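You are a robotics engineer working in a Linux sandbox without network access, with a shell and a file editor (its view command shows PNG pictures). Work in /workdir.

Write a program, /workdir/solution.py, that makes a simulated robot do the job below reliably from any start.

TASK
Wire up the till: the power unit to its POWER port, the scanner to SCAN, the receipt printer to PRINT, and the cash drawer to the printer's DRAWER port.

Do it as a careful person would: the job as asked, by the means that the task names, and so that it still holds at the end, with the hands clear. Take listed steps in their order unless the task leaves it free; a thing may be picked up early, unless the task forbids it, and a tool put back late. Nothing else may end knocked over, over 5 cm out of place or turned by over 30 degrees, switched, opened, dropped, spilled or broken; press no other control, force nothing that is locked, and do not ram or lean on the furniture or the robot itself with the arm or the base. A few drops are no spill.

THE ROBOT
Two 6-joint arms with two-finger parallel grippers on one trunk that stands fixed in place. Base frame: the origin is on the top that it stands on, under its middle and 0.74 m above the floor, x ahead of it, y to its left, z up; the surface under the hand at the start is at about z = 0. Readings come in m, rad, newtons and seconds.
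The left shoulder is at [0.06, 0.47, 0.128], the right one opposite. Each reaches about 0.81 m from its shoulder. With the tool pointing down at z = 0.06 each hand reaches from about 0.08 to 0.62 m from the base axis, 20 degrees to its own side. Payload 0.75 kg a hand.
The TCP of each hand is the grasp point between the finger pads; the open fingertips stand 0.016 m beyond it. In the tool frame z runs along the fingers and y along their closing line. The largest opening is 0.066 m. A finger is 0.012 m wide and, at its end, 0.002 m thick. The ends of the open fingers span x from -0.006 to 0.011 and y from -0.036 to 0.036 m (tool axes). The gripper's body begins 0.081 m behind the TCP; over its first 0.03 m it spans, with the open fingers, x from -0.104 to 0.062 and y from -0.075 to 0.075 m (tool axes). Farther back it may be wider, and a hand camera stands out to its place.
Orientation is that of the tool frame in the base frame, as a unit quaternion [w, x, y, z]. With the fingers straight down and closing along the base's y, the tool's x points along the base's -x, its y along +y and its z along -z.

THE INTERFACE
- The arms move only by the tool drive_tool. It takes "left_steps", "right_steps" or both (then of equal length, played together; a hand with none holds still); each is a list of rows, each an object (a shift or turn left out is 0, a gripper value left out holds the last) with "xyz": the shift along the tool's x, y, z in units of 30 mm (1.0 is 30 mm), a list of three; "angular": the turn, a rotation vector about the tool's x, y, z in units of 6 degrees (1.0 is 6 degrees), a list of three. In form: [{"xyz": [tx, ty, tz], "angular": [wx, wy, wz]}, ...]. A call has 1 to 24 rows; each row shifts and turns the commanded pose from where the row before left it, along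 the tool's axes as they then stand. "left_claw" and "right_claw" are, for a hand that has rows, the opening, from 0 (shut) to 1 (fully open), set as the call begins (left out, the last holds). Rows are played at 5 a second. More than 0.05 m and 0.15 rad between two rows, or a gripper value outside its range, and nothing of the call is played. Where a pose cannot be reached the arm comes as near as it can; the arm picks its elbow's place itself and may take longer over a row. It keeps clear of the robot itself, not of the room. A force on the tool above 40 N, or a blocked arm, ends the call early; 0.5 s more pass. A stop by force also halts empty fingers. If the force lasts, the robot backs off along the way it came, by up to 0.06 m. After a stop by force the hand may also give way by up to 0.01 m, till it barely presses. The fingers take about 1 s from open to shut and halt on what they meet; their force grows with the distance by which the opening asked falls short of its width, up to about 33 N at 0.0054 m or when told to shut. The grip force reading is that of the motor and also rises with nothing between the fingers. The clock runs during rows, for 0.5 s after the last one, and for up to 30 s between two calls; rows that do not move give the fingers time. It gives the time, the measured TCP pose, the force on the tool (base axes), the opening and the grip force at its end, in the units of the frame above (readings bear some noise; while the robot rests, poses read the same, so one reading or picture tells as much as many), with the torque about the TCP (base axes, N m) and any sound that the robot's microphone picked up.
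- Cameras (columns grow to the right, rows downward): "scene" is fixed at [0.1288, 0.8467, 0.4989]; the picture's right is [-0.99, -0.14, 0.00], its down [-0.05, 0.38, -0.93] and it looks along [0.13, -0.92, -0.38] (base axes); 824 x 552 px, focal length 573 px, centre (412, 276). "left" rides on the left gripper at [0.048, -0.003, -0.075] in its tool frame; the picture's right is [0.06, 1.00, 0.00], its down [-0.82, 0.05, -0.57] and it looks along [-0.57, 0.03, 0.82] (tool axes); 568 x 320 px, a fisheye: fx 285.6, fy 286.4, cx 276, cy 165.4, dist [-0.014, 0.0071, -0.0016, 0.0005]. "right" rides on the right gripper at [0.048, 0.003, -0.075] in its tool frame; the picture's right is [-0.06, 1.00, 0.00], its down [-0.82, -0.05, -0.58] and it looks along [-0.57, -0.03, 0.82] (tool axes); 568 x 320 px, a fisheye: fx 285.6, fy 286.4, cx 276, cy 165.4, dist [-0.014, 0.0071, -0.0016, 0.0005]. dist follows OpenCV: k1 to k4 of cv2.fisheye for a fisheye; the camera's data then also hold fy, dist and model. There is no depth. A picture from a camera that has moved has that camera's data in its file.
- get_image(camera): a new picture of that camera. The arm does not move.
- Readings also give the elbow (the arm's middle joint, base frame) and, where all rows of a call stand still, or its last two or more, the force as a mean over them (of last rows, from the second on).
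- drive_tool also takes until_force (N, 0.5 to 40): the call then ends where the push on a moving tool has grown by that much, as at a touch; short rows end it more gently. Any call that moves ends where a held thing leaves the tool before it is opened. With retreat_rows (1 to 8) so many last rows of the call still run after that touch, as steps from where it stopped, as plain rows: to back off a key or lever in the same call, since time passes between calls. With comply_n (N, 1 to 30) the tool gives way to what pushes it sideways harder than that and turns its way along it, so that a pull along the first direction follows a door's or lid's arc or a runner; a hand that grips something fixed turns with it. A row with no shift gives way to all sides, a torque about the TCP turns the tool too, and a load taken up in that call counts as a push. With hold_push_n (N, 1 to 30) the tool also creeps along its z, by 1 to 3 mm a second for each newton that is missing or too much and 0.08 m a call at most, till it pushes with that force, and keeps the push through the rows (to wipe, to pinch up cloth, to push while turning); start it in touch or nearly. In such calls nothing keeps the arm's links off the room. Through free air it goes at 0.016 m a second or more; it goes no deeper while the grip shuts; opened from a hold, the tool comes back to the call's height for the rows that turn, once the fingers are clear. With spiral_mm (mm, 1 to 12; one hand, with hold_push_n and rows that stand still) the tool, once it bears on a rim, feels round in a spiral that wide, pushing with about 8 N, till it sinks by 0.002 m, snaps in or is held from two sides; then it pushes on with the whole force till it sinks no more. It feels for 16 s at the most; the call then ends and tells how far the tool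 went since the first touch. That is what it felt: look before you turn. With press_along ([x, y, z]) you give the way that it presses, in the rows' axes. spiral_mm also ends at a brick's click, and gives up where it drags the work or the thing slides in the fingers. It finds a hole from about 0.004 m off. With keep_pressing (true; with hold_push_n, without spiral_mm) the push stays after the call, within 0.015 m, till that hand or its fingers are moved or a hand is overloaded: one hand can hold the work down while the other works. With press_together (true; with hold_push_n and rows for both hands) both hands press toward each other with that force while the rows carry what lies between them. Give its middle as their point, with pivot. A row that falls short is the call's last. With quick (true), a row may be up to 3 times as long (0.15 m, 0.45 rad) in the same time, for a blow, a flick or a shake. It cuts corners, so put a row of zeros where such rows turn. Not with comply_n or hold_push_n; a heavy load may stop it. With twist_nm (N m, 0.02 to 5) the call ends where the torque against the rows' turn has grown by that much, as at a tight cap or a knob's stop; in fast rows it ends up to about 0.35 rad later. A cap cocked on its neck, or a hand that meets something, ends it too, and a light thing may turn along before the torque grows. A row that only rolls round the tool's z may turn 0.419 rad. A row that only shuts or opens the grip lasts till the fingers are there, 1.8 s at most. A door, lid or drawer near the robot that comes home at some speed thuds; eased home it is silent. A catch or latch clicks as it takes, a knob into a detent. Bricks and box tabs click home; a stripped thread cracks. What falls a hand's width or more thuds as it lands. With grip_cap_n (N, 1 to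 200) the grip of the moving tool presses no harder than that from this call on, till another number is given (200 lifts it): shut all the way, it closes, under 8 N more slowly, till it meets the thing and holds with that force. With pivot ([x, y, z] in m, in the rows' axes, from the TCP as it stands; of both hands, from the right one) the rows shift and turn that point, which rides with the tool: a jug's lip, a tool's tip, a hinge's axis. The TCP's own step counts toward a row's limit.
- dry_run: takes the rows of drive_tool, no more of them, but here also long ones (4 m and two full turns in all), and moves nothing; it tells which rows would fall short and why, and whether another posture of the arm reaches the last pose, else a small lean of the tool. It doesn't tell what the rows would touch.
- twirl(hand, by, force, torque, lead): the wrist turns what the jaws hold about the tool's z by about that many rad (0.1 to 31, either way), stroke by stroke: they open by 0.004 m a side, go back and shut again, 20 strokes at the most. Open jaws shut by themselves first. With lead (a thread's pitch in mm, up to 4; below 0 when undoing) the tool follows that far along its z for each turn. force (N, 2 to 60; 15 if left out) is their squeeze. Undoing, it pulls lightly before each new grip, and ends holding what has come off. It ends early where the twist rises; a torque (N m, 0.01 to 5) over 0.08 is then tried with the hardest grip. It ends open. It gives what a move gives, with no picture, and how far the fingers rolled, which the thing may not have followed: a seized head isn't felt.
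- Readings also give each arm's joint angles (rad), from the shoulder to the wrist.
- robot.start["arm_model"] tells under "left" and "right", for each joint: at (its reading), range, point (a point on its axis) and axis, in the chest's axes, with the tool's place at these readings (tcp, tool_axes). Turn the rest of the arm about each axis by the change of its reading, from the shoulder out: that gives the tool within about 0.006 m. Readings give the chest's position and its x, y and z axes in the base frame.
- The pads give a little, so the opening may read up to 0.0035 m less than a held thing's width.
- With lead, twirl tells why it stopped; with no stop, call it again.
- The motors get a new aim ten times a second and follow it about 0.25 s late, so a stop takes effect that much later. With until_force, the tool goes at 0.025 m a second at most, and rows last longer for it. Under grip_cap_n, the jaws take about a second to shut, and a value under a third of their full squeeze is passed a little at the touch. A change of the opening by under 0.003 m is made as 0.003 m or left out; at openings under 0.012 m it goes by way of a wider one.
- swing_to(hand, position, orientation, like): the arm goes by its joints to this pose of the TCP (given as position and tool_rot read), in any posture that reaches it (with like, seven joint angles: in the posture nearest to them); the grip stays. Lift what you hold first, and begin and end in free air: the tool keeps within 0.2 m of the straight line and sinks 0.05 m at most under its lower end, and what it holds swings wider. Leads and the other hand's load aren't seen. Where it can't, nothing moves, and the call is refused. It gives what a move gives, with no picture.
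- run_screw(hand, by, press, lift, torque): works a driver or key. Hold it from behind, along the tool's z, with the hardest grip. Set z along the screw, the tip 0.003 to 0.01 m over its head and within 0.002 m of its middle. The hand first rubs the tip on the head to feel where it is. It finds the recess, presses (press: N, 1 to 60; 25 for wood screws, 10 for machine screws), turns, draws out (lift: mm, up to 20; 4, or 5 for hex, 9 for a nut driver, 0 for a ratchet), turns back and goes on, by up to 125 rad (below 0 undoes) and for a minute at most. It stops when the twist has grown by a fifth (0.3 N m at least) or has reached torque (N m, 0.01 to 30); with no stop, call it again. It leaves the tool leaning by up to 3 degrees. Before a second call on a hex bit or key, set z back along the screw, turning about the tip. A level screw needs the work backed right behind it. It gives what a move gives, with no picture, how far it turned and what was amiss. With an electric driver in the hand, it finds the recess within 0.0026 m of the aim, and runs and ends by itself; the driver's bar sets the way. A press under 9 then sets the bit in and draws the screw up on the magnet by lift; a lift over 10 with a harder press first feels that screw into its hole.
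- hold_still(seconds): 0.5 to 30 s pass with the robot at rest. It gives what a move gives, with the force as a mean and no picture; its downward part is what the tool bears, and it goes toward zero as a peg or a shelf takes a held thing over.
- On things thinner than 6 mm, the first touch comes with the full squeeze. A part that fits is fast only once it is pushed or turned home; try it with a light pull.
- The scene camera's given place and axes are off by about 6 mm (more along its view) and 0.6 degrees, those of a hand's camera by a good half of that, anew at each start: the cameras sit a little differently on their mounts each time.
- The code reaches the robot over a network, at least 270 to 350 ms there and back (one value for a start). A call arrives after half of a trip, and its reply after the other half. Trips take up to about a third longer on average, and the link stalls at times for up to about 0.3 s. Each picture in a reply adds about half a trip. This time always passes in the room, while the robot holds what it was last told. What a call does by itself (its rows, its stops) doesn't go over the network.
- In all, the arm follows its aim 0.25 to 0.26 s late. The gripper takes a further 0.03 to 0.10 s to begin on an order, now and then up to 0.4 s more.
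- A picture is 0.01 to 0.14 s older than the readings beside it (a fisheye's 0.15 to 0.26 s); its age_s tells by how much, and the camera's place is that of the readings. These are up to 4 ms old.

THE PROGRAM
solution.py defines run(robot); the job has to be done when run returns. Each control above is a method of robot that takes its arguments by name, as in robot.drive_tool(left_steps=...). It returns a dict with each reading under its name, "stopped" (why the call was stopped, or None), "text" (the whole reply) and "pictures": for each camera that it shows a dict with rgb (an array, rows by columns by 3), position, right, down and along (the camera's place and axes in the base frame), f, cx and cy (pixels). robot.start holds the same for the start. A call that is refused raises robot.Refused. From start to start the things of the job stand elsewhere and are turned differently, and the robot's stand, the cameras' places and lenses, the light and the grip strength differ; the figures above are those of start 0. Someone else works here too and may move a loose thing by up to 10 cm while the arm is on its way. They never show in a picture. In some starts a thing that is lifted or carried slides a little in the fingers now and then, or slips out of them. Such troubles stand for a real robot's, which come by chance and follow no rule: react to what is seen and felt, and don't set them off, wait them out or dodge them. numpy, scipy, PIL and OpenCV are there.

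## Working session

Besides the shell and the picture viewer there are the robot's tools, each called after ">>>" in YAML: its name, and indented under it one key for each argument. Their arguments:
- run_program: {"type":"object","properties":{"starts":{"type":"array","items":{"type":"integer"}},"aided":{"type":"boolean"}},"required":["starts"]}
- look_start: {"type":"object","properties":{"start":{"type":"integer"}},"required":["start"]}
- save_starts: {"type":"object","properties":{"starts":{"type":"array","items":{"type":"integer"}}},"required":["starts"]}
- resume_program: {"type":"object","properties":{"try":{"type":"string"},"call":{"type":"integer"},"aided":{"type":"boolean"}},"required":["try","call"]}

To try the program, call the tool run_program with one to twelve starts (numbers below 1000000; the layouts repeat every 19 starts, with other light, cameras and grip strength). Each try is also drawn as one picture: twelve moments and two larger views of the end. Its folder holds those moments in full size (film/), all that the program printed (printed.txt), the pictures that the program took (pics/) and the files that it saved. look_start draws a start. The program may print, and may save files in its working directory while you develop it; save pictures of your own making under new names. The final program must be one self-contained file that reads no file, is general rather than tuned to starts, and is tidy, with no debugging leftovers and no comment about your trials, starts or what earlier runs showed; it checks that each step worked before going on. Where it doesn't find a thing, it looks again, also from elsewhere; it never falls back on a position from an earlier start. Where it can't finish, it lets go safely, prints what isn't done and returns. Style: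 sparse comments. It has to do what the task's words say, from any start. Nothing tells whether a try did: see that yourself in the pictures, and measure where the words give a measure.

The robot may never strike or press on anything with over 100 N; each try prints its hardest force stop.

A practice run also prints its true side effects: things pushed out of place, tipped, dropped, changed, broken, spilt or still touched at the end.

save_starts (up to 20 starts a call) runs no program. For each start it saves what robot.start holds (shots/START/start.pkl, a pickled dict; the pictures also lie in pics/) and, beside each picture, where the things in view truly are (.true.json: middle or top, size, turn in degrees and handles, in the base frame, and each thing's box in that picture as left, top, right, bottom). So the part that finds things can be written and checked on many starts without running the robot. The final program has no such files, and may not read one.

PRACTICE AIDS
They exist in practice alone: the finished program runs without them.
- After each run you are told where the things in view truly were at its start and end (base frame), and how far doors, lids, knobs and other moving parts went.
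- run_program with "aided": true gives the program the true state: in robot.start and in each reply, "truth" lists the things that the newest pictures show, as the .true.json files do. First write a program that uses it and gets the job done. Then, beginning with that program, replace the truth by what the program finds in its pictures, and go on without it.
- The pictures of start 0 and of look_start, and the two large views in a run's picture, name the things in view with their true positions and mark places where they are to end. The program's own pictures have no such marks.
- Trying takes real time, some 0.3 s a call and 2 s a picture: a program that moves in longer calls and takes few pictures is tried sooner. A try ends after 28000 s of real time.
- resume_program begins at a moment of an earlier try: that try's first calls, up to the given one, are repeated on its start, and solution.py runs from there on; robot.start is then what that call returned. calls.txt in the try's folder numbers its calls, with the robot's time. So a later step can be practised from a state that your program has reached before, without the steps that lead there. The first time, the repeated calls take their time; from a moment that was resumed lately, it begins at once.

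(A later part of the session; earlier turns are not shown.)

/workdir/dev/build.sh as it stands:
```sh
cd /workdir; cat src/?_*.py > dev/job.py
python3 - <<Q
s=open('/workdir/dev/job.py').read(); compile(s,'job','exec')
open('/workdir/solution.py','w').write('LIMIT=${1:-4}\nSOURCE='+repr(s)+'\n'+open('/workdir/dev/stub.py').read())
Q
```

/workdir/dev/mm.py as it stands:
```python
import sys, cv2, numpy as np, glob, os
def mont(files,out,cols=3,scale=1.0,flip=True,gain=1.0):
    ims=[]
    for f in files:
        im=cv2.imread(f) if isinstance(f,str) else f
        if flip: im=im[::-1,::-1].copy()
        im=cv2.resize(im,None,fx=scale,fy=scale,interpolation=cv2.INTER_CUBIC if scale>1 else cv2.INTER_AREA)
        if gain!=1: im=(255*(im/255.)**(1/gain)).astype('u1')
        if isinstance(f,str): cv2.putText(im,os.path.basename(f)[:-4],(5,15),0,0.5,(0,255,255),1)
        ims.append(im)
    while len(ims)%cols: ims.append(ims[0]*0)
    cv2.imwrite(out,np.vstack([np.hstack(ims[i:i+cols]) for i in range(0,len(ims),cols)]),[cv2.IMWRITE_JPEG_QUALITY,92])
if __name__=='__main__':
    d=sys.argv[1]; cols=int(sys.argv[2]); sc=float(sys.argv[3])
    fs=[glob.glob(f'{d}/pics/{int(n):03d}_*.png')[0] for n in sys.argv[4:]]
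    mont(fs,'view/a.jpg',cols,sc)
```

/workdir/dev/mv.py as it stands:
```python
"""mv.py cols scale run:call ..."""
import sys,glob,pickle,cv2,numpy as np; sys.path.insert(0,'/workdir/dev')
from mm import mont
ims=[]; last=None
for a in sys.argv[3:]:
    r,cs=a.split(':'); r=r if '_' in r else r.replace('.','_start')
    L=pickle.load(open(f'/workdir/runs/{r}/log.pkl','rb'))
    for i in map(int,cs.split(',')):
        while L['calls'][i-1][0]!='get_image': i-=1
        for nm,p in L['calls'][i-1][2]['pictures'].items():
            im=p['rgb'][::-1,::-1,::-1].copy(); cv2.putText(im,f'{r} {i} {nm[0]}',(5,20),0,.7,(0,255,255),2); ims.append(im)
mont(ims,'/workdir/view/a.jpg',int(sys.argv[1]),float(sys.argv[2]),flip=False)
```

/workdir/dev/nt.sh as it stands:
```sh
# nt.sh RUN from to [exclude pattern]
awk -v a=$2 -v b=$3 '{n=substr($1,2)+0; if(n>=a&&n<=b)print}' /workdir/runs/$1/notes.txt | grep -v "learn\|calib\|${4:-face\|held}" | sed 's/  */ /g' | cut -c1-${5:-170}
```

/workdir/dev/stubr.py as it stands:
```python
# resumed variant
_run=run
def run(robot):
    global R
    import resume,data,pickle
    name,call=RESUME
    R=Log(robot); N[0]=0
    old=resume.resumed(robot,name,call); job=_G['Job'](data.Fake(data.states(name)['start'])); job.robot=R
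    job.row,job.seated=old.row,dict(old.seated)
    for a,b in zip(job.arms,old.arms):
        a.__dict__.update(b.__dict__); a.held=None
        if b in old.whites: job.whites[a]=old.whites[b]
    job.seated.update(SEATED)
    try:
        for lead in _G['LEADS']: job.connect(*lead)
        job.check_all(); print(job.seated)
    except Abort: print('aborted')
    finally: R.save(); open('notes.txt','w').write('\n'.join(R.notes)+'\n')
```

View /workdir/view/a.jpg

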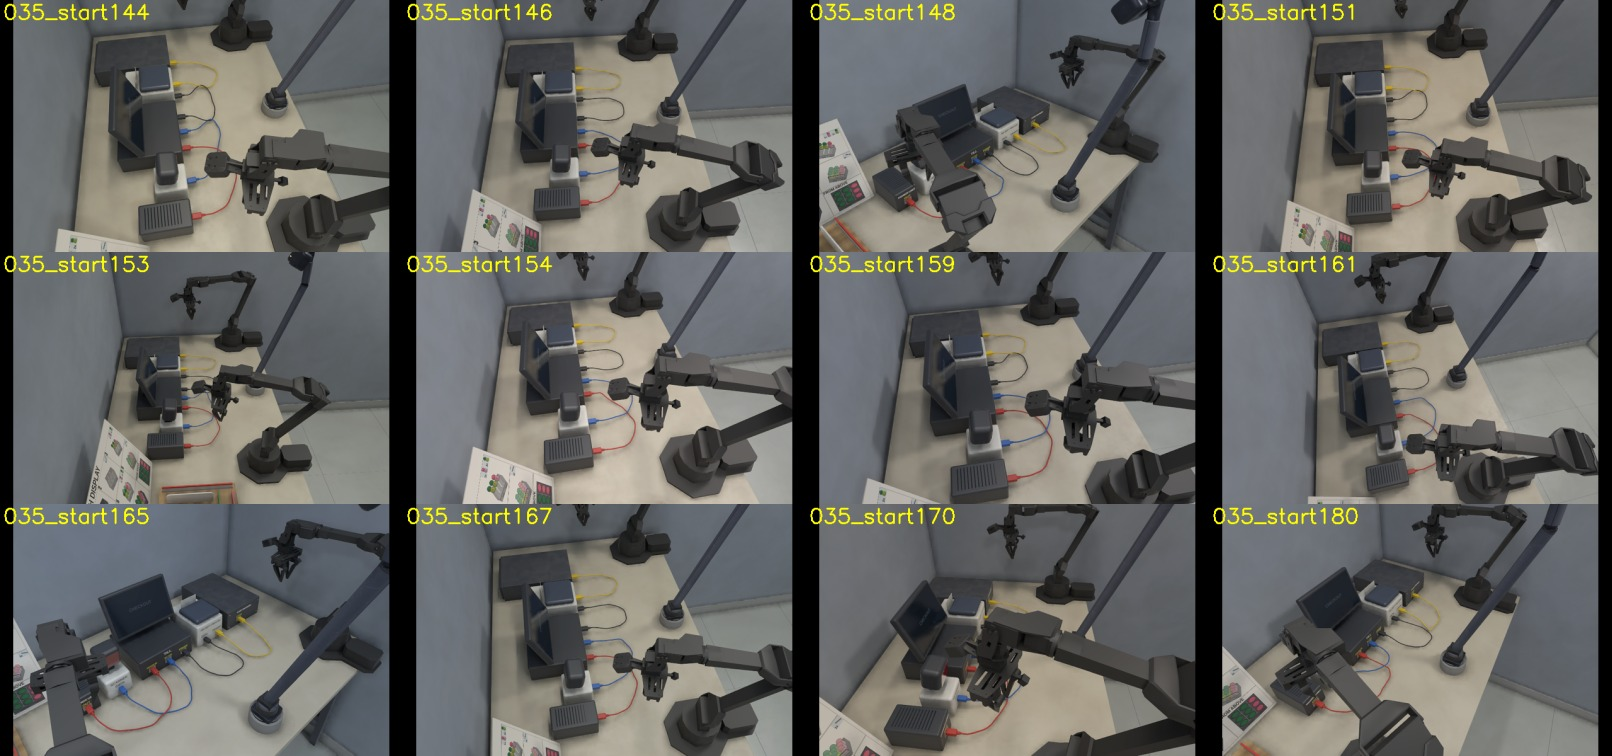

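```bash
cd /workdir/dev; python3 mv.py 3 0.92 035.144:257,260,262,315,356,360 035.180:122,125,127,141,144,146
```

```text
(no output)
```

View /workdir/view/a.jpg

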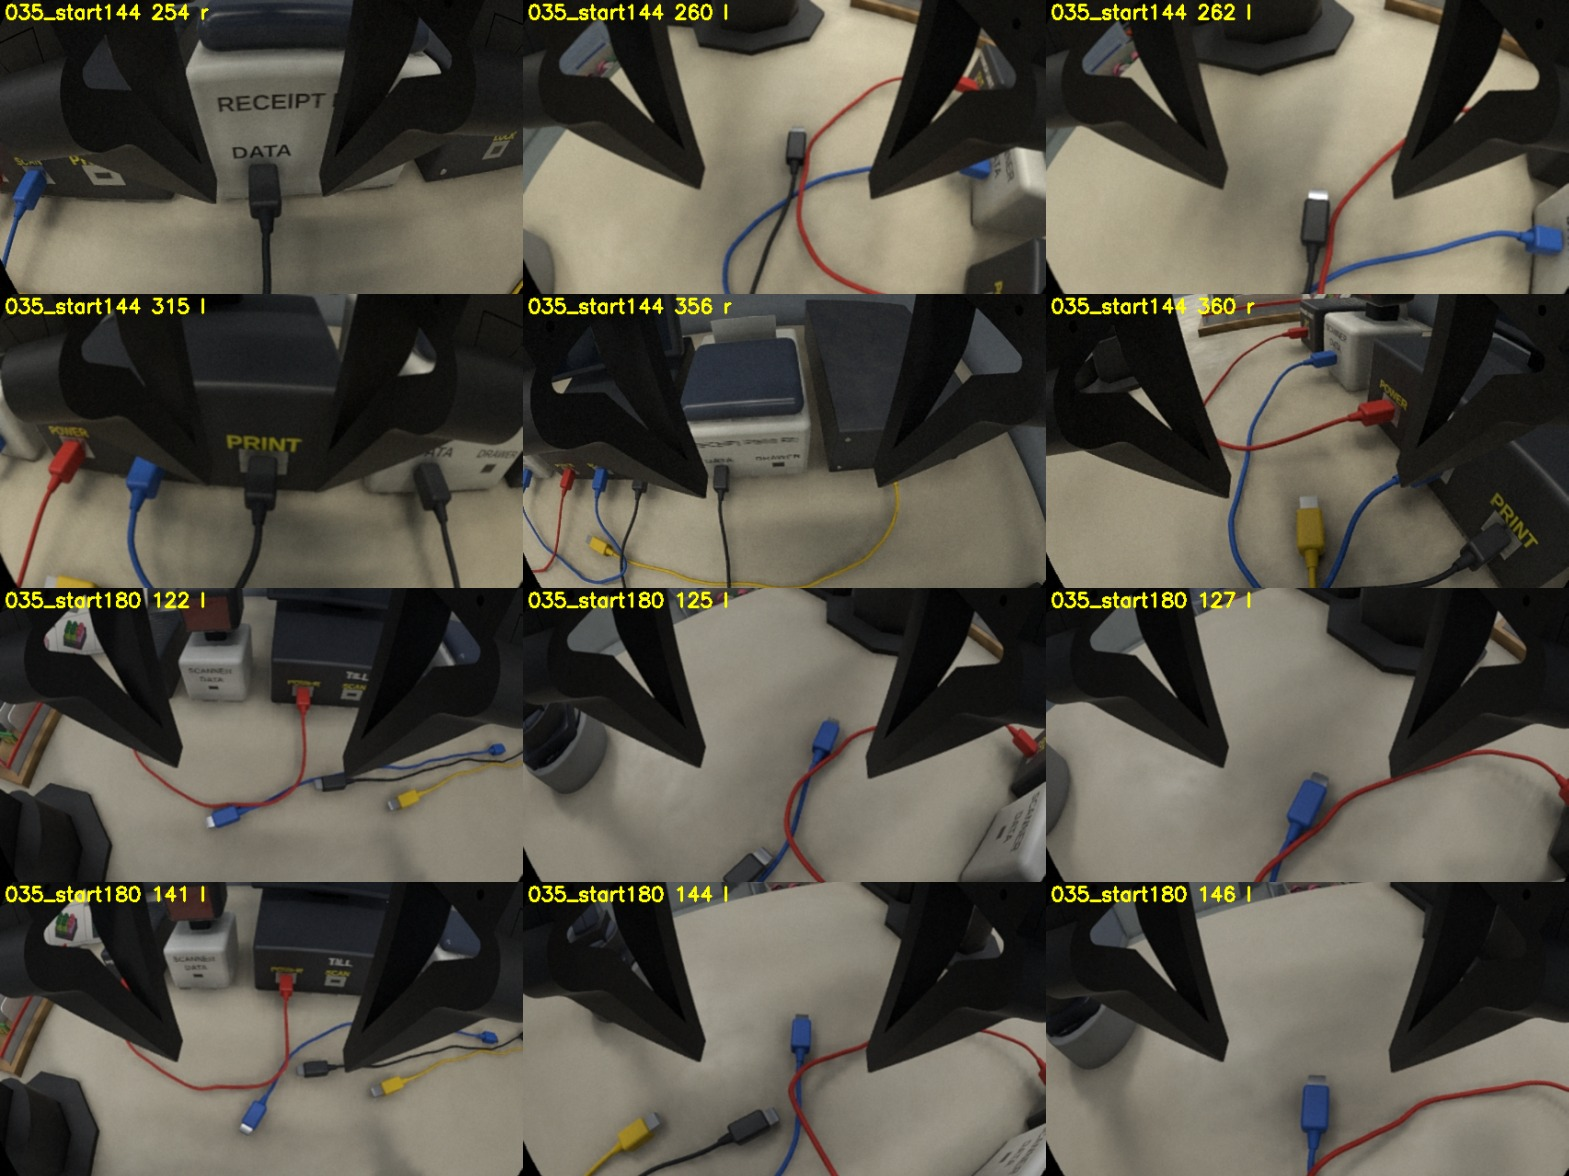

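```bash
cd /workdir/runs; for f in 03[0-5]_*/notes.txt; do awk -v f=${f%%/*} '/ grasp /{g=$3" "$4} / hold /{if($5<0.0151) printf "%s %s %s gap %s support %s\n", f,$1,g,$5,$3}' $f; done; cd ../dev; sh nt.sh 031_start96 330 420 'face\|tip\|held\|descent\|port ' 110 | cut -c1-90 | head -50; cat rb.sh
```

```text
031_start96 [351] yellow DRAWER gap 0.0139 support 12
033_start123 [260] black PRINT gap 0.0139 support 9
033_start123 [282] black PRINT gap 0.0139 support 12
035_start146 [130] red POWER gap 0.0139 support 1
035_start146 [158] red POWER gap 0.0139 support 29
[331] gap 0.0205
[333] hold -7 0.001779 0.0205 0
[333] TROUBLE the fingers do not hold the plug alone and squarely
[338] options [(15.9, 'l', [0.311, -0.009], 22, 'DRAWER'), (8.7, 'r', [0.311, -0.009], 22,
[342] grasp yellow DRAWER right [311.4 -10.8 10.5] 23.37 5.973 [47.4 32. 0. ]
[342] detour 5.875 0
[345] hover [ 3.3 0.4 -0.1 64.3 -129.2 10.5] 0.3803
[349] gap 0.0139
[351] hold 12 0 0.0139 0.001824
[361] press 0 [ 3.6 -0. -0.8] [-2.9 -2.1 -0.3] False
[362] press 6 [ 3.9 -0.3 -1.1] [-10.4 -2.7 3.2] False
[363] press 11 [ 4. -0.5 -1. ] [-15.7 -2. 1.4] False
[364] press 16 [ 3.9 -0.6 -1. ] [-22.7 -2.1 4.1] False
[373] press 0 [ 3.8 0.2 -1.4] [-2.9 -3.3 0.9] False
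[374] press 6 [ 3.9 -0. -1.4] [-11.6 -3.1 3.3] False
[375] press 11 [ 3.9 -0.2 -1.4] [-19. -5.3 3.9] False
[376] press 16 [ 3.9 -0.4 -1.5] [-22.7 -3.4 2.5] False
[385] press 0 [ 3.8 -0.2 -1.8] [-2.7 -2.8 0.7] False
[386] press 6 [ 3.8 -0.2 -2. ] [-11.5 -3.9 2.4] False
[387] press 11 [ 3.8 -0.4 -2. ] [-18.6 -4.3 3.9] False
[388] press 16 [ 3.8 -0.6 -1.9] [-23.1 -4.3 3.1] False
[397] press 0 [ 3.8 -0. 1.4] [-2.8 -2.6 0.5] False
[398] press 6 [ 4. -0.2 1.2] [-10.5 -2.2 1.5] False
[399] press 11 [ 4.1 -0.4 1.2] [-16.1 -2.4 0.6] False
[400] press 16 [ 4.2 -0.7 1.1] [-22.1 -1.8 1.2] False
[402] TROUBLE the plug did not find the hole
[408] home False [ 0. -0. 0. -0. -0. -0.] 0 0
[408] home True [-5. -0. 0. -0. -0. -0.] 0 0
[410] home False [-2.9 -0. -0.1 -0.1 3.8 0.8] 4 0.06349
[410] home True [ -3.5 -2.7 0.2 2.6 -13. 147.2] 5 0.07812
[412] home False [-4.1 -0.1 -0.3 0.1 9.2 -0.9] 9 0.1525
[412] home True [ -2.5 -1.4 -3. 14.2 -217.1 -30.8] 14 0.2188
[412] TROUBLE no plug is home in DRAWER
[414] options [(14.5, 'l', [0.325, -0.168], -20, 'DRAWER'), (3.3, 'r', [0.325, -0.168], -2
[418] grasp yellow DRAWER right [ 325.2 -168.3 11.4] -19.58 0.01741 [-19.6 32. 0. ]
# rb.sh RUN CALL [seated dict] [limit]
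cd /workdir; sh dev/build.sh ${4:-5}; (echo "RESUME=('$1',$2); SEATED=${3:-dict()}"; cat dev/stubr.py) >> solution.py
```

```bash
cd /workdir/dev; cat stubr.py; cat log.py; cat hook.py; sed -n 858,868p ../runs/034_start132/calls.txt; sed -n 920,928p ../runs/034_start132/calls.txt
```

```text
# resumed variant
_run=run
def run(robot):
    global R
    import resume,data,pickle
    name,call=RESUME
    R=Log(robot); N[0]=0
    old=resume.resumed(robot,name,call); job=_G['Job'](data.Fake(data.states(name)['start'])); job.robot=R
    job.row,job.seated=old.row,dict(old.seated)
    for a,b in zip(job.arms,old.arms):
        a.__dict__.update(b.__dict__); a.held=None
        if b in old.whites: job.whites[a]=old.whites[b]
    job.seated.update(SEATED)
    try:
        for lead in _G['LEADS']: job.connect(*lead)
        job.check_all(); print(job.seated)
    except Abort: print('aborted')
    finally: R.save(); open('notes.txt','w').write('\n'.join(R.notes)+'\n')
import pickle
class Log:
    """Wraps the robot and records everything."""
    def __init__(s,robot): s._r=robot; s.start=robot.start; s.Refused=robot.Refused; s.calls=[]; s.notes=[]; s.states={}
    def __getattr__(s,n):
        f=getattr(s._r,n)
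        def g(**k):
            r=f(**k); c=dict(r)
            if 'pictures' in c: c['pictures']={a:dict(b) for a,b in c['pictures'].items()}
            s.calls.append((n,k,c)); return r
        return g
    def save(s):
        st={k:v for k,v in s.start.items()}
        pickle.dump(dict(start=st,calls=s.calls,notes=s.notes,states=s.states),open('log.pkl','wb'))
import numpy as np
def attach(G,get):
    look=G['Rig'].look
    def wrapped(self,arm):
        pic=look(self,arm); R=get()
        R.states[len(R.calls)]=dict(arm=arm.name,q=pic['q'],camera=pic['camera'],gap=arm.gap,eye=arm.camera_in_tool(),row=self.row.copy(),white=self.whites.get(arm),
            held=None if arm.held is None else arm.held.copy(),errors=arm.errors.copy(),mount=arm.mount,seated=dict(self.seated),caller=__import__('sys')._getframe(1).f_code.co_name)
        return pic
    G['Rig'].look=wrapped
858 1651.9 s drive_tool
859 1656.8 s drive_tool
860 1657.2 s get_image
861 1662.0 s drive_tool
862 1662.3 s get_image
863 1665.3 s drive_tool
864 1665.6 s get_image
865 1669.8 s drive_tool
866 1671.9 s drive_tool
867 1672.3 s get_image
868 1674.4 s drive_tool
920 1785.8 s drive_tool
921 1786.2 s get_image
922 1791.5 s drive_tool
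923 1797.0 s drive_tool
924 1797.4 s get_image
925 1802.1 s drive_tool
926 1802.5 s get_image
927 1805.7 s drive_tool
928 1807.6 s drive_tool
```

```bash
cd /workdir && wc -l src/*.py && grep -n "def " src/f_job.py src/e_rig.py
```

```text
   87 src/a_geom.py
  198 src/b_face.py
  279 src/c_plug.py
  125 src/d_arm.py
  246 src/e_rig.py
  659 src/f_job.py
 1594 total
src/f_job.py:13:def grasp_pose(plug, along, skew, tilt, lean, gap, height):
src/f_job.py:23:def laid_flat(plug, yaw):
src/f_job.py:27:def wariness(grasp, tried):
src/f_job.py:32:def squared(held):
src/f_job.py:41:    def __init__(self, robot):
src/f_job.py:48:    def seat(self, port, colour, depth=None):
src/f_job.py:54:    def scan(self, arm, colour, expected=None):
src/f_job.py:66:    def search(self, colour, y, wanted):
src/f_job.py:87:    def hover(self, arm, place, distances):
src/f_job.py:94:    def inspect(self, arm, colour, plug):
src/f_job.py:106:    def sampler(self, measure):
src/f_job.py:110:        def read(points):
src/f_job.py:120:    def crowding(self, plug, colour, whole_lead=False):
src/f_job.py:122:        def others(pic):
src/f_job.py:133:        def covered(points):
src/f_job.py:142:    def trace(self, colour, plug):
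src/f_job.py:151:    def loops_round(self, colour, plug):
src/f_job.py:157:    def snag(self, colour, plug):
src/f_job.py:167:    def port_path(self, arm, colour, port, held, room=0.004):
src/f_job.py:174:    def carry_legs(self, arm, start, end):
src/f_job.py:198:    def approach(self, arm, grasp, width):
src/f_job.py:204:    def grasps(self, arm, colour, plug, port, covered):
src/f_job.py:233:    def pinches(self, arm, colour, plug, covered, beyond):
src/f_job.py:251:    def best_grasp(self, arm, colour, plug, port, covered):
src/f_job.py:263:    def grip(self, arm, grasp):
src/f_job.py:280:    def take(self, arm, plug, grasp):
src/f_job.py:285:    def pick(self, arm, colour, plug, grasp, width):
src/f_job.py:298:    def refit_held(self, arm, colour, pic):
src/f_job.py:309:    def check_hold(self, arm, colour):
src/f_job.py:321:    def carry(self, arm, goal):
src/f_job.py:331:    def let_go(self, arm):
src/f_job.py:341:    def release(self, arm):
src/f_job.py:350:    def tip_pose(self, arm, colour, port):
src/f_job.py:364:    def tracker(self, arm, colour, port):
src/f_job.py:369:    def align(self, arm, colour, port, offset):
src/f_job.py:387:    def press(self, arm, colour, port, tip):
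src/f_job.py:422:    def withdraw(self, arm, tip):
src/f_job.py:425:    def insert(self, arm, colour, port):
src/f_job.py:434:    def look_at_port(self, arm, colour, port):
src/f_job.py:448:    def regrip(self, colour, port, plug):
src/f_job.py:459:    def confirm(self, arm, colour, port):
src/f_job.py:487:    def good_spots(self, colour, port, spots, covered):
src/f_job.py:495:    def move_aside(self, arm, colour, plug, port):
src/f_job.py:517:    def pull_free(self, arm, colour, plug, port, snag):
src/f_job.py:543:    def is_handy(self, colour, plug, port):
src/f_job.py:553:    def choose_end(self, colour, ports):
src/f_job.py:578:    def connect_end(self, colour, ports):
src/f_job.py:607:    def connect(self, colour, *ports):
src/f_job.py:619:    def recover(self):
src/f_job.py:629:    def check_all(self):
src/f_job.py:639:def run(robot):
src/e_rig.py:25:    def __init__(self, robot):
src/e_rig.py:34:    def other(self, arm):
src/e_rig.py:37:    def port(self, name):
src/e_rig.py:40:    def clearance(self, arm, q, gap):
src/e_rig.py:53:    def is_clear(self, arm, path, gap, room, floor):
src/e_rig.py:56:    def accepts(self, arm, path):
src/e_rig.py:67:    def play(self, arm, aims, gap=None, rest=1):
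src/e_rig.py:89:    def glide(self, arm, goal, step=0.008):
src/e_rig.py:98:    def creep(self, arm, step, run_up=0.0):
src/e_rig.py:110:    def route(self, arm, goal, gap=OPEN):
src/e_rig.py:112:        def escapes(q):
src/e_rig.py:141:    def travel(self, arm, goal, gap=OPEN):
src/e_rig.py:155:    def park(self, arm):
src/e_rig.py:161:    def look(self, arm):
src/e_rig.py:176:    def learn(self, arm=None, pic=None, fit=None):
src/e_rig.py:183:        def unpack(v):
src/e_rig.py:186:        def misses(v):
src/e_rig.py:206:    def find_eye(self, arm, pics):
src/e_rig.py:217:        def outline(pic, M):
src/e_rig.py:226:    def calibrate(self, arm):
```

```bash
cd /workdir && cat src/f_job.py
```

```text
# ---------------------------------------------------------------- the job
LEADS = (('red', 'OUT', 'POWER'), ('blue', 'SCANNER', 'SCAN'),
         ('black', 'PRINTER', 'PRINT'), ('yellow', 'LOCK', 'DRAWER'))
PINCH = np.array([0.004, 0, 0.011])
TETHER = 0.38
# A plug whose best grasp costs more than this is first pulled free by its cable.
AWKWARD = 5.5
PATCH = [v.ravel() for v in np.meshgrid(*[np.linspace(-1, 1, 11)] * 2)]
PIECE = np.outer(np.linspace(-0.007, 0.007, 8), [1, 0, 0])
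HOME = {colour: length + 0.001 for colour, length in TIP.items()}


def grasp_pose(plug, along, skew, tilt, lean, gap, height):
    """The tool pinching a lying plug `along` from its middle, with the fingertips `height` over its underside."""
    M = tool_pose(0, 0, 0, heading(plug) + skew, tilt, lean)
    lowest = apply(M, [(0.0105, side * (gap / 2 + 0.001), 0.016) for side in (1, -1)])[:, 2].min()
    place = apply(plug, (along, 0, 0))
    z = max(place[2] - LYING, 0) + height - lowest
    M[:3, 3] = *(place - apply(M, PINCH))[:2], z
    return M


def laid_flat(plug, yaw):
    return frame(rot(2, np.radians(yaw)), (*plug[:2, 3], LYING))


def wariness(grasp, tried):
    """The cost of a grasp for being like ones that were tried before."""
    return sum(2 / (1 + norm(to_vector(inv(F) @ grasp) / np.repeat((0.008, 0.2), 3)) ** 2) for F in tried)


def squared(held):
    """A plug's pose in the tool once the pads have lined it up."""
    x = held[:3, 0] * [1, 0, 1]
    x /= norm(x)
    return frame(np.c_[x, (0, 1, 0), np.cross(x, (0, 1, 0))], held[:3, 3] * [1, 0, 1])


class Job(Rig):

    def __init__(self, robot):
        super().__init__(robot)
        self.pictures = []
        self.tried, self.pinched = [], []
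        self.home = set()
        self.random = np.random.default_rng(0)

    def seat(self, port, colour, depth=None):
        """The pose of a plug whose tip is `depth` inside a port, or fully home."""
        return self.port(port) @ shift((HOME[colour] if depth is None else depth) - TIP[colour] - BODY[0] / 2)

    # ---- finding

    def scan(self, arm, colour, expected=None):
        """Takes a picture and returns the loose plugs of a colour in it."""
        pic = self.look(arm)
        for port, each in self.seated.items():
            pic['free'] &= 1 - silhouette(pic, self.seat(port, each), 1.25 * BOX)
        plugs = {c: find_plugs(pic, c, self.row[0, 3] - 0.003, expected if c == colour else None) for c in TIP}
        # A black plug in the place of a coloured one is its shadow.
        coloured = plugs['red'] + plugs['blue'] + plugs['yellow']
        plugs['black'] = [M for M in plugs['black'] if all(norm((M - P)[:3, 3]) > 0.014 for P in coloured)]
        self.pictures.append(dict(pic, plugs=plugs))
        return plugs[colour]

    def search(self, colour, y, wanted):
        """Looks over the counter, beginning round y, until so many loose plugs of a colour are seen."""
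        front, plugs = self.row[0, 3], []
        views = [(front - 0.10, y, 0.22, 0), (front - 0.2, y, 0.22, 0), (front - 0.10, y - 0.15, 0.2, 0),
                 (front - 0.10, y + 0.15, 0.2, 0), (0.1, y, 0.22, 0)]
        views += [(x, 0.2 * side, 0.2, yaw * side) for side in (np.sign(y), -np.sign(y))
                  for x, yaw in ((0.14, 120), (0.2, 90))]
        views += [(x, across, 0.17, yaw) for across in sorted(np.arange(-0.4, 0.45, 0.16), key=lambda v: abs(v - y))
                  for x, yaw in ((front - 0.08, 90 * np.sign(-across)), (0.16, 0), (front - 0.06, 0))]
        for x, across, z, yaw in views:
            across = np.clip(across, -0.36, 0.36) + self.random.uniform(-0.01, 0.01)
            arms = self.arms if across > 0 else self.arms[::-1]
            arm = next((a for a in arms for tilt, drop in ((0, 0), (0, 0.06), (15, 0.08))
                        if self.travel(a, tool_pose(x, across, z - drop, yaw, tilt))), None)
            if arm:
                for M in self.scan(arm, colour):
                    plugs = [P for P in plugs if norm(P[:3, 3] - M[:3, 3]) > 0.016] + [M]
            if len(plugs) >= wanted:
                break
        return plugs

    def hover(self, arm, place, distances):
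        """Brings the camera over a place, facing along it if it can."""
        views = sorted(itertools.product((0, 15, 30, 45), (0, 20, -20, 45, -45, 90, -90), distances),
                       key=lambda view: view[0] / 15 + abs(view[1]) / 25 + abs(view[2] - distances[0]) * 20)
        return any(self.travel(arm, tool_pose(*place[:3, 3], heading(place) + turn, tilt) @ shift(z=-distance))
                   for tilt, turn, distance in views)

    def inspect(self, arm, colour, plug):
        """Looks at a plug and the cable behind it from close above, and returns the plug's pose."""
        if self.hover(arm, plug @ shift(-0.08), (0.12, 0.15, 0.09)):
            self.scan(arm, colour)
        for turn in (0, 0.7, -0.7):
            if self.hover(arm, plug @ frame(rot(2, turn)), (0.09, 0.12)):
                found = [M for M in self.scan(arm, colour, plug) if norm((M - plug)[:3, 3]) < 0.13]
                if found:
                    return min(found, key=lambda M: norm((M - plug)[:3, 3]))
        self.tried.append(plug)
        raise Trouble('the plug is not where it was seen')

    def sampler(self, measure):
        """A function that reads a measure of the latest pictures at points in the room."""
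        layers = [(pic, inv(pic['camera']), measure(pic)) for pic in self.pictures[-4:]]

        def read(points):
            values = np.full(len(points), 0.1)
            for pic, to_camera, layer in layers:
                uv = project(pic, apply(to_camera, points))[None]
                seen = sample(pic['free'], uv, cv2.INTER_NEAREST)[0] > 0
                values[seen] = sample(layer, uv)[0, seen]
            return values

        return read

    def crowding(self, plug, colour, whole_lead=False):
        """A function that tells how much of some points is covered by anything but this plug (or its lead)."""
        def others(pic):
            own = silhouette(pic, plug, 1.15 * BOX, BOX * (1, 0.5, 0.6) - (0.028, 0, 0.001)) | whole_lead
            nose = silhouette(pic, plug, BOX * (0.6, 1, 0.9) + (0.023, 0, 0))
            ignored = {'black': nose, colour: own | nose}
            return np.max([lead_cover(pic, c) * (1 - ignored.get(c, 0)) for c in TIP], 0)

        read, neighbours = self.sampler(others), []
        for c, M in [(c, M) for pic in self.pictures[-4:] for c in TIP for M in pic['plugs'][c]]:
            if c != colour or norm(M[:3, 3] - plug[:3, 3]) > 0.016:
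                neighbours = [P for P in neighbours if norm(P[:3, 3] - M[:3, 3]) > 0.014] + [M]

        def covered(points):
            values = read(points)
            for M in neighbours:
                x, y, _ = apply(inv(M), points).T
                values[(abs(x - 0.004) < 0.026) & (abs(y) < 0.009)] = 3
            return values.mean()

        return covered

    def trace(self, colour, plug):
        """Follows the cable behind a plug: the length up to, and a level frame at, each centimetre of it."""
        read = self.sampler(lambda pic: lead_cover(pic, colour))
        site = frame(rot(2, np.radians(heading(plug))), (*plug[:2, 3], CABLE)) @ shift(-0.03)
        for length in np.arange(0.04, 0.165, 0.01):
            bends = [(site @ frame(rot(2, a)) @ shift(-0.01), a) for a in np.radians(np.arange(-30, 31, 5))]
            site = max(bends, key=lambda bend: read(apply(bend[0], PIECE)).mean() - 0.2 * abs(bend[1]))[0]
            yield length, site

    def loops_round(self, colour, plug):
        """The plugged leads between whose ports a plug lies, except those that its own lead has to cross."""
        spans = {c: sorted(self.port(p)[1, 3] for p in ports) for c, *ports in LEADS}
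        return {c for c, (low, high) in spans.items() if c != colour and c in self.seated.values()
                and low - 0.04 < plug[1, 3] < high and not any(low < y < high for y in spans[colour])}

    def snag(self, colour, plug):
        """How far behind a plug a lead lies across it, or a plugged one that it would hook; 0 if none does."""
        spine = apply(plug, np.linspace((-0.026, 0, 0.005), (0.012, 0, 0.005), 39))
        crossed = self.sampler(lambda pic: other_leads(pic, colour))(spine).max() > 0.8
        readers = [self.sampler(lambda pic: lead_cover(pic, c)) for c in self.loops_round(colour, plug)]
        return max((length for length, site in self.trace(colour, plug) for read in readers
                    if read(apply(site, 1.5 * PIECE + (0.012, 0, 0))).max() > 0.8), default=0.03 * crossed)

    # ---- planning

    def port_path(self, arm, colour, port, held, room=0.004):
        """The arm's joints in front of a port and at it, if it can put a plug in that it holds so."""
        path = [arm.joints_for(self.seat(port, colour, depth) @ inv(held)) for depth in (-0.022, HOME[colour])]
        if all(q is not None for q in path) and self.is_clear(arm, path, 0.028, room, 0.005):
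            return path
        return None

    def carry_legs(self, arm, start, end):
        """The legs of a low move between two tool poses that keeps off the devices, or None."""
        a, b = tool_numbers(start), tool_numbers(end)
        ways = sorted(itertools.product((0.06, 0.09, 0.04, 0.12, 0.02), (0.02, 0.045, 0.07, 0), (0.5, 0, 1)),
                      key=lambda way: abs(way[0] - 0.07) + 2 * (way[1] or 0.1) + 0.05 * abs(way[2] - 0.5))
        asked = 0
        for back, rise, late in ways:
            x, z = self.row[0, 3] - back, max(a[2], b[2]) + rise
            over_a, over_b = np.r_[min(a[0], x), a[1], z, a[3:]], np.r_[min(b[0], x), b[1], z, b[3:]]
            turn = [] if late == 0.5 else [np.r_[over_b[:3], a[3:]] if late else np.r_[over_a[:3], b[3:]]]
            stops, legs = [a, over_a, *turn, over_b, b], []
            for A, B in zip(stops, stops[1:]):
                legs.append(arm.line(tool_pose(*A), tool_pose(*B), 0.014))
                room = 0 if A is a else 0.004 if B is b or not rise else 0.01
                if not self.is_clear(arm, legs[-1], 0.018, room, -0.002):
                    break
            else:
                if self.accepts(arm, sum(legs, [])):
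                    return legs
                asked += 1
                if asked == 4:
                    break
        return None

    def approach(self, arm, grasp, width):
        """The arm's joints on the way down to a grasp and up again, if it keeps clear."""
        poses = grasp @ shift(z=-0.045), grasp @ shift(z=-0.02), grasp, shift(z=0.03) @ grasp
        path = [arm.joints_for(M) for M in poses]
        return path if all(q is not None for q in path) and self.is_clear(arm, path, width, 0.006, -1) else None

    def grasps(self, arm, colour, plug, port, covered):
        """Ways to take a plug, best first: (cost, tool pose, opening, joints). With no port, just to move it."""
        alongs = (-0.003, 0.001, -0.008) if port else (-0.003, 0.007, -0.009)
        tilts = (32, 28, 24, 40, 16) if port else (20, 35, 5, -15)
        skews = (0, 12, -12, 24, -24) + (() if port else (38, -38))
        failed = sum(norm(F[:2, 3] - plug[:2, 3]) < 0.025 for F in self.tried)
        choices = []
        for along, skew in itertools.product(alongs, skews):
            width = 0.027 + 0.0003 * abs(skew)
            M, (x, y) = plug @ frame(rot(2, np.radians(skew)), (along, 0, 0)), PATCH
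            between = covered(apply(M, np.c_[0.012 * x + 0.003, 0.007 * y, 0 * x + 0.008]))
            beside = max(covered(apply(M, np.c_[0.008 * x - 0.001, side * width / 2 + 0.005 * y, 0 * x - 0.003]))
                         for side in (1, -1))
            for tilt, lean in itertools.product(tilts, (0, 8, -8, 16, -16)):
                M = grasp_pose(plug, along, skew, tilt, lean, width, 0.0042 if beside > 0.1 else 0.002)
                cost = abs(along - alongs[0]) * 120 + abs(tilt - tilts[0]) / 12 + 7 * beside + 40 * between
                cost += abs(skew / 12) ** 1.6 + abs(lean / 8) ** 1.6 + 3 * failed + wariness(M, self.tried)
                choices.append((cost, M, width))
        for cost, M, width in sorted(choices, key=lambda choice: choice[0]):
            path = self.approach(arm, M, width)
            if path and port:
                held = squared(inv(M) @ plug)
                goal = self.port_path(arm, colour, port, held)
                # The plug may tip a little in the fingers.
                tipped = (self.port_path(arm, colour, port, held @ frame(rot(1, a)), 0.002) for a in (0.06, -0.06))
                path = goal and all(tipped) and abs(goal[0][5] - path[2][5]) < 3.6 and path + goal
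            if path:
                yield cost, M, width, path

    def pinches(self, arm, colour, plug, covered, beyond):
        """Ways to take a plug's cable beyond some length, best first: (length, cable frame, tool pose, opening)."""
        read, choices = self.sampler(lambda pic: lead_cover(pic, colour)), []
        sites = [(length, site) for length, site in self.trace(colour, plug)
                 if length > beyond and read(apply(site, PIECE)).mean() > 0.6]
        for (length, site), skew in itertools.product(sites, (0, 20, -20, 40, -40, 55, -55)):
            width, (x, y) = 0.018 + 0.0002 * abs(skew), PATCH
            jaws = np.c_[0.01 * x, (width / 2 + 0.004) * y, 0 * x]
            crowd = covered(apply(site @ frame(rot(2, np.radians(skew))), jaws))
            for tilt, lean in itertools.product((10, 25, -10, 35), (0, 8, -8, 16, -16)):
                M = grasp_pose(site, 0, skew, tilt, lean, width, -0.0005)
                cost = 20 * length + abs(skew) / 25 + abs(lean) / 6 + abs(tilt - 10) / 20
                choices.append((cost + 25 * crowd + 2 * wariness(M, self.pinched), length, site, M, width))
        for _, length, site, M, width in sorted(choices, key=lambda choice: choice[0]):
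            if self.approach(arm, M, width):
                note('pinch', _, length, site[:3, 3] * 1000, heading(site), tool_numbers(M)[3:])
                yield length, site, M, width

    def best_grasp(self, arm, colour, plug, port, covered):
        """The best grasp that the arm can get to and go on from: (cost, tool pose, opening)."""
        for cost, M, width, path in itertools.islice(self.grasps(arm, colour, plug, port, covered), 60):
            if not self.accepts(arm, path) or not self.route(arm, M @ shift(z=-0.045), width):
                continue
            end = self.seat(port, colour, -0.022) @ inv(squared(inv(M) @ plug)) if port else shift(-0.02, 0, 0.02) @ M
            if self.carry_legs(arm, shift(z=0.02) @ M, end):
                return cost, M, width
        return np.inf, None, None

    # ---- handling

    def grip(self, arm, grasp):
        """Goes down from above a grasp and closes the fingers. Returns where the tool then was."""
        self.pictures = []
        self.glide(arm, grasp @ shift(z=-0.024))
        self.glide(arm, grasp @ shift(z=-0.009))
< truncated lines 268-380 >
...ote('tip', to_vector(tip()) * 1000)
            miss = np.r_[-0.001, offset] - tip()[:3, 3]
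            if miss[0] < 0.002 and norm(miss[1:]) < 0.0007 + 0.0001 * attempt:
                break
            self.creep(arm, miss * (1, 0.7, 0.7), 0.02 * (miss[0] < 1.5 * norm(miss[1:])))
        return tip

    def press(self, arm, colour, port, tip):
        """Pushes the plug along the port's axis, harder step by step, till it snaps in. Returns whether it is in."""
        aim, q, first = arm.aim, arm.q, tip()
        axes, rates = self.port(port)[:3, :3], arm.rates(arm.q)
        lever = (self.port(port) @ first - arm.tool())[:3, 3]
        load = rates.T @ np.r_[axes[:, 0], np.cross(lever, axes[:, 0])] / STIFFNESS
        roll, yaw = (np.linalg.solve(rates, np.r_[np.cross(lever, w), w]) for w in np.radians(axes.T[::2]))
        rocking = np.repeat([roll + yaw, -roll - yaw, yaw - roll, roll - yaw], 2, 0)
        # The shoulder gives way, and the arm counts as blocked if it lags by more.
        most = min(28, 0.118 / abs(load).max())
        depths, side, self.snapped = [first[0, 3]], np.zeros(3), False
        for force, rock in ((0, 0), (6, 0), (11, 0), (16, 0), (20, 0.7), (24, 1), (28, 1.5), (28, 2), (28, 2), (36, 2)):
            reach = max(depths[-1], 0.004) - depths[0]
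            push = min(force, most * max(1, force / 28)) * load
            goal = aim + push + np.linalg.solve(rates, np.r_[axes @ (side + (reach, 0, 0)), 0, 0, 0])
            aims = [(arm.aim + goal) / 2] + (list(goal + rock * rocking) if rock else []) + [goal]
            try:
                self.play(arm, aims)
            except Trouble:
                note('stop', force, tip()[:3, 3] * 1000, self.snapped)
                return self.snapped or tip()[0, 3] > 0.006
            now = tip()[:3, 3]
            note('press', force, now * 1000, arm.force, self.snapped)
            depths.append(now[0])
            if force < 1:
                first[1:3, 3] = now[1:]
            else:
                side[1:] -= 0.7 * (now - first[:3, 3])[1:]
            stalled = force > 15 and now[0] < max(min(0.0055, depths[1] + 0.001), min(0.0075, depths[1] + 0.0005))
            missed = (stalled and depths[0] < 0.003) or (force > 10 and now[0] < 0.0033)
            if self.snapped or missed or -arm.force @ axes[:, 0] > 32 or now[0] > HOME[colour] + 0.004:
                break
        self.play(arm, list(np.linspace(arm.aim, arm.q + aim - q, 3)[1:]))
        return self.snapped or (depths[-1] > 0.006 and not missed)

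    def withdraw(self, arm, tip):
        self.glide(arm, shift(-0.022 - tip()[0, 3]) @ arm.tool())

    def insert(self, arm, colour, port):
        """Puts the plug that is held in front of a port into it, and lets go."""
        for offset in np.array([(0, 0), (0, -0.7), (0, -1.8), (0, 1.5)]) / 1000:
            tip = self.align(arm, colour, port, offset)
            if self.press(arm, colour, port, tip):
                return self.release(arm)
            self.withdraw(arm, tip)
        raise Trouble('the plug did not find the hole')

    def look_at_port(self, arm, colour, port):
        """The pose of the plug in a port, seen from above; None if there is no plug."""
        seat = self.seat(port, colour)
        for back, tilt in ((0.012, 12), (0.03, 25), (0.04, 35)):
            if self.travel(arm, shift(-back) @ tool_pose(*seat[:3, 3], 0, tilt) @ shift(z=-0.055), 0.04):
                pic = self.look(arm)
                fit = locate_camera(pic, inv(self.row) @ pic['camera'], 6, (0.002, 0.005))
                camera = self.row @ fit[0] if fit else pic['camera']
                note('port', port)
                M = fit_plugged(pic, colour, inv(camera) @ seat)
                if M is not None:
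                    return camera @ M
        return None

    def regrip(self, colour, port, plug):
        """Takes a plug that sticks in a port. Returns the arm that holds it, or None."""
        arms = sorted(self.arms, key=lambda arm: abs(arm.shoulder[1] - plug[1, 3]))
        for distance, arm, tilt in itertools.product((0.045, 0.028), arms, (32, 24, 40)):
            grasp = grasp_pose(plug, -0.003, 0, tilt, 0, 0.027, 0.002)
            if (self.port_path(arm, colour, port, squared(inv(grasp) @ plug))
                    and self.travel(arm, grasp @ shift(z=-distance), 0.027)):
                self.take(arm, plug, grasp)
                return arm
        return None

    def confirm(self, arm, colour, port):
        """Makes sure that the plug in a port is home; if it is not, takes it afresh and pushes again."""
        self.home.discard(port)
        self.seated.pop(port, None)
        for attempt in range(5):
            plug = self.look_at_port(arm, colour, port)
            if plug is None:
                break
            off = to_vector(inv(self.seat(port, colour)) @ plug)
            short, askew = -off[0], norm(off[4:]) > 0.1
            if short < 0.0022 and not askew:
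                self.home.add(port)
            else:
                arm = self.regrip(colour, port, plug)
            if port in self.home or arm is None:
                self.seated[port] = colour
                return
            if attempt == 4:
                break
            tip = self.tracker(arm, colour, port)
            if short > 0.003 and (askew or attempt % 2):
                self.withdraw(arm, tip)
                self.insert(arm, colour, port)
            else:
                self.press(arm, colour, port, tip)
                self.release(arm)
        raise Trouble(f'no plug is home in {port}')

    def good_spots(self, colour, port, spots, covered):
        """Of some (cost, pose) for a plug, those from which it can be taken to its port, best first."""
        anchors = [self.seat(p, c)[:3, 3] for p, c in self.seated.items() if c == colour]
        patch = np.c_[0.028 * PATCH[0] + 0.003, 0.024 * PATCH[1], 0 * PATCH[0] - 0.004]
        spots = [(cost + 25 * covered(apply(M, patch)), M) for cost, M in spots
                 if M[0, 3] < self.row[0, 3] - 0.07 and all(norm(M[:3, 3] - a) < TETHER for a in anchors)]
        return (M for _, M in sorted(spots, key=lambda spot: spot[0]) if self.is_handy(colour, M, port))

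    def move_aside(self, arm, colour, plug, port):
        """Lays a plug down where it can be taken for its port. Returns whether it could."""
        covered = self.crowding(plug, colour)
        _, grasp, width = self.best_grasp(arm, colour, plug, None, covered)
        if grasp is None:
            return False
        held = squared(inv(grasp) @ plug)
        turns = np.array((0, 25, -25, -50, -90)) * np.sign(heading(plug))
        steps = itertools.product(np.arange(-0.09, 0.16, 0.03), np.arange(-0.18, 0.19, 0.03), turns)
        spots = [(10 * np.hypot(x, y) + abs(turn) / 40, shift(x, y) @ laid_flat(plug, heading(plug) + turn))
                 for x, y, turn in steps if np.hypot(x, y) > 0.04]
        for spot in self.good_spots(colour, port, spots, covered):
            q = arm.joints_for(spot @ inv(held))
            if (q is not None and self.is_clear(arm, [q], width, 0.008, -1)
                    and self.carry_legs(arm, shift(z=0.02) @ grasp, shift(z=0.012) @ spot @ inv(held))):
                note('aside', spot[:3, 3] * 1000, heading(spot))
                self.pick(arm, colour, plug, grasp, width)
                self.carry(arm, shift(z=0.012) @ spot)
                self.let_go(arm)
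                return True
        return False

    def pull_free(self, arm, colour, plug, port, snag):
        """Draws a plug into the open by its raised cable, so that other leads slide off. Returns whether it could."""
        covered = self.crowding(plug, colour, whole_lead=True)
        for length, site, grasp, width in itertools.islice(self.pinches(arm, colour, plug, covered, snag), 25):
            x, y, _ = plug[:3, 3] - site[:3, 3]
            bearing = np.degrees(np.arctan2(y, x))
            spots = [(12 * distance + abs(turn) / 57, laid_flat(plug, bearing + turn) @ shift(-distance))
                     for turn in range(-60, 61, 15) for distance in max(0.05, snag + 0.02) + 0.02 * np.arange(6)]
            for spot in itertools.islice(self.good_spots(colour, port, spots, covered), 12):
                step = apply(spot, (-length, 0, 0))[:2] - site[:2, 3]
                rise = min(0.8 * length, 0.08)
                stops = [shift(*part * step, z) @ grasp
                         for part, z in ((0, 0.008), (0.1, rise), (0.7, rise), (1, 0.008))]
                legs = [arm.line(A, B, 0.01) for A, B in zip(stops, stops[1:])]
                if (all(self.is_clear(arm, leg, width, 0.005, 0) for leg in legs) and self.accepts(arm, sum(legs, []))
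                        and self.travel(arm, grasp @ shift(z=-0.045), width)):
                    note('pull', spot[:3, 3] * 1000, heading(spot))
                    self.pinched.append(grasp)
                    self.grip(arm, grasp)
                    for stop in stops:
                        self.glide(arm, stop)
                        note('pulling', arm.gap, arm.force)
                    self.release(arm)
                    return True
        return False

    def is_handy(self, colour, plug, port):
        """Whether an arm could take a plug lying so with a plain grasp and put it into the port."""
        for arm, tilt in itertools.product(self.arms, (32, 24)):
            grasp = grasp_pose(plug, -0.003, 0, tilt, 0, 0.027, 0.002)
            q = arm.joints_for(grasp)
            if q is not None and np.all(self.clearance(arm, q, 0.027) > (0.008, -1, 0.045)):
                if self.port_path(arm, colour, port, squared(inv(grasp) @ plug)):
                    return True
        return False

    def choose_end(self, colour, ports):
        """Finds the loose ends of a lead and picks the easiest: (arm, plug, port)."""
        ports = sorted(ports, key=lambda p: -PORTS[p][0])
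        middle = np.mean([self.port(p)[1, 3] for p in ports])
        plugs = sorted(self.search(colour, middle, len(ports)), key=lambda M: -M[1, 3])
        if not plugs:
            raise Trouble(f'no loose {colour} plug was found')
        if len(plugs) >= len(ports) == 2:
            pairs = [(plugs[0], ports[0]), (plugs[-1], ports[1])]
        else:
            pairs = [(M, ports[0 if heading(M) > 0 else -1]) for M in plugs]
        options = []
        for (plug, port), arm in itertools.product(pairs, self.arms):
            grasps = self.grasps(arm, colour, plug, port, self.crowding(plug, colour))
            cost = min(next(grasps, (np.inf,))[0], AWKWARD + 3)
            reach = norm(plug[:3, 3] - arm.shoulder) + 4 * abs(self.port(port)[1, 3] - arm.shoulder[1])
            # A lead that is pushed rather than pulled can roll its other plug over, or shove it deeper into a loop.
            other = max((M for M, _ in pairs), key=lambda M: norm((M - plug)[:2, 3]))
            pushed = max(norm((other - plug)[:2, 3]) - norm((other - self.port(port))[:2, 3]), 0)
            deeper = self.loops_round(colour, other) & self.loops_round(colour, other @ shift(pushed / 2))
            variety = self.random.uniform(0, 1.5 * max(len(self.tried) - 1, 0))
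            options.append((cost + 2 * reach + (75 if deeper else 25) * pushed + variety, arm, plug, port))
        note('options', [(round(c, 1), a.name[0], M[:2, 3].round(3).tolist(), round(heading(M)), p) for c, a, M, p in options])
        return min(options, key=lambda option: option[0])[1:]

    def connect_end(self, colour, ports):
        """One attempt at one loose end of a lead; a plug that lies awkwardly is only moved into the open."""
        arm, plug, port = self.choose_end(colour, ports)
        plug = self.inspect(arm, colour, plug)
        cost, grasp, width = self.best_grasp(arm, colour, plug, port, self.crowding(plug, colour))
        note('grasp', colour, port, arm.name, plug[:3, 3] * 1000, heading(plug), cost, None if grasp is None else tool_numbers(grasp)[3:])
        snag = self.snag(colour, plug) if len(self.pinched) < 3 else 0
        if snag or cost > AWKWARD + 1.5 * len(self.pinched):
            note('snag', snag)
            if any(self.pull_free(a, colour, plug, port, snag) for a in (arm, self.other(arm))):
                return
        if grasp is None:
            if self.move_aside(arm, colour, plug, port):
                return
            self.tried.append(plug)
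            raise Trouble('the plug cannot be taken')
        self.pick(arm, colour, plug, grasp, width)
        self.check_hold(arm, colour)
        if self.port_path(arm, colour, port, arm.held, 0.002) is None:
            raise Trouble('the plug cannot be put in the way it is held')
        self.carry(arm, self.seat(port, colour, -0.022))
        try:
            self.insert(arm, colour, port)
        except Trouble as trouble:
            note('TROUBLE', trouble)
            self.recover()
        self.confirm(arm, colour, port)
        self.tried, self.pinched = [], []

    def connect(self, colour, *ports):
        self.tried, self.pinched = [], []
        for _ in range(12):
            missing = [p for p in ports if p not in self.seated]
            if not missing:
                return
            try:
                self.connect_end(colour, missing)
            except Trouble as trouble:
                note('TROUBLE', trouble)
                self.recover()

    def recover(self):
        for arm in self.arms:
            if arm.held is not None or arm.tool()[2, 3] < 0.045:
                for step in (self.let_go, self.release):
                    try:
                        step(arm)
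                        break
                    except Trouble:
                        continue

    def check_all(self):
        """Looks at every plug once more; those that have come out count as loose again."""
        for port in [port for port in PORTS if port in self.seated]:
            try:
                self.confirm(self.left if self.port(port)[1, 3] > 0.04 else self.right, self.seated[port], port)
            except Trouble as trouble:
                note('TROUBLE', trouble)
                self.recover()


def run(robot):
    job = Job(robot)
    try:
        for arm in (job.right, job.left):
            job.calibrate(arm)
        note('calib', job.row[:3, 3] * 1000, [(a.errors * 1000).round() for a in job.arms], [a.eye for a in job.arms])
        for _ in range(3):
            for lead in LEADS:
                job.connect(*lead)
            job.check_all()
            if len(job.home) == len(PORTS):
                break
    except Trouble as trouble:
        print('Stopped:', trouble)
    for arm in job.arms:
        try:
            job.park(arm)
        except Trouble as trouble:
            print(f'The {arm.name} arm is not parked: {trouble}')
    missing = [port for _, *ports in LEADS for port in ports if port not in job.home]
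    print('Not plugged in: ' + ', '.join(missing) if missing else 'All four leads are plugged in.')
```

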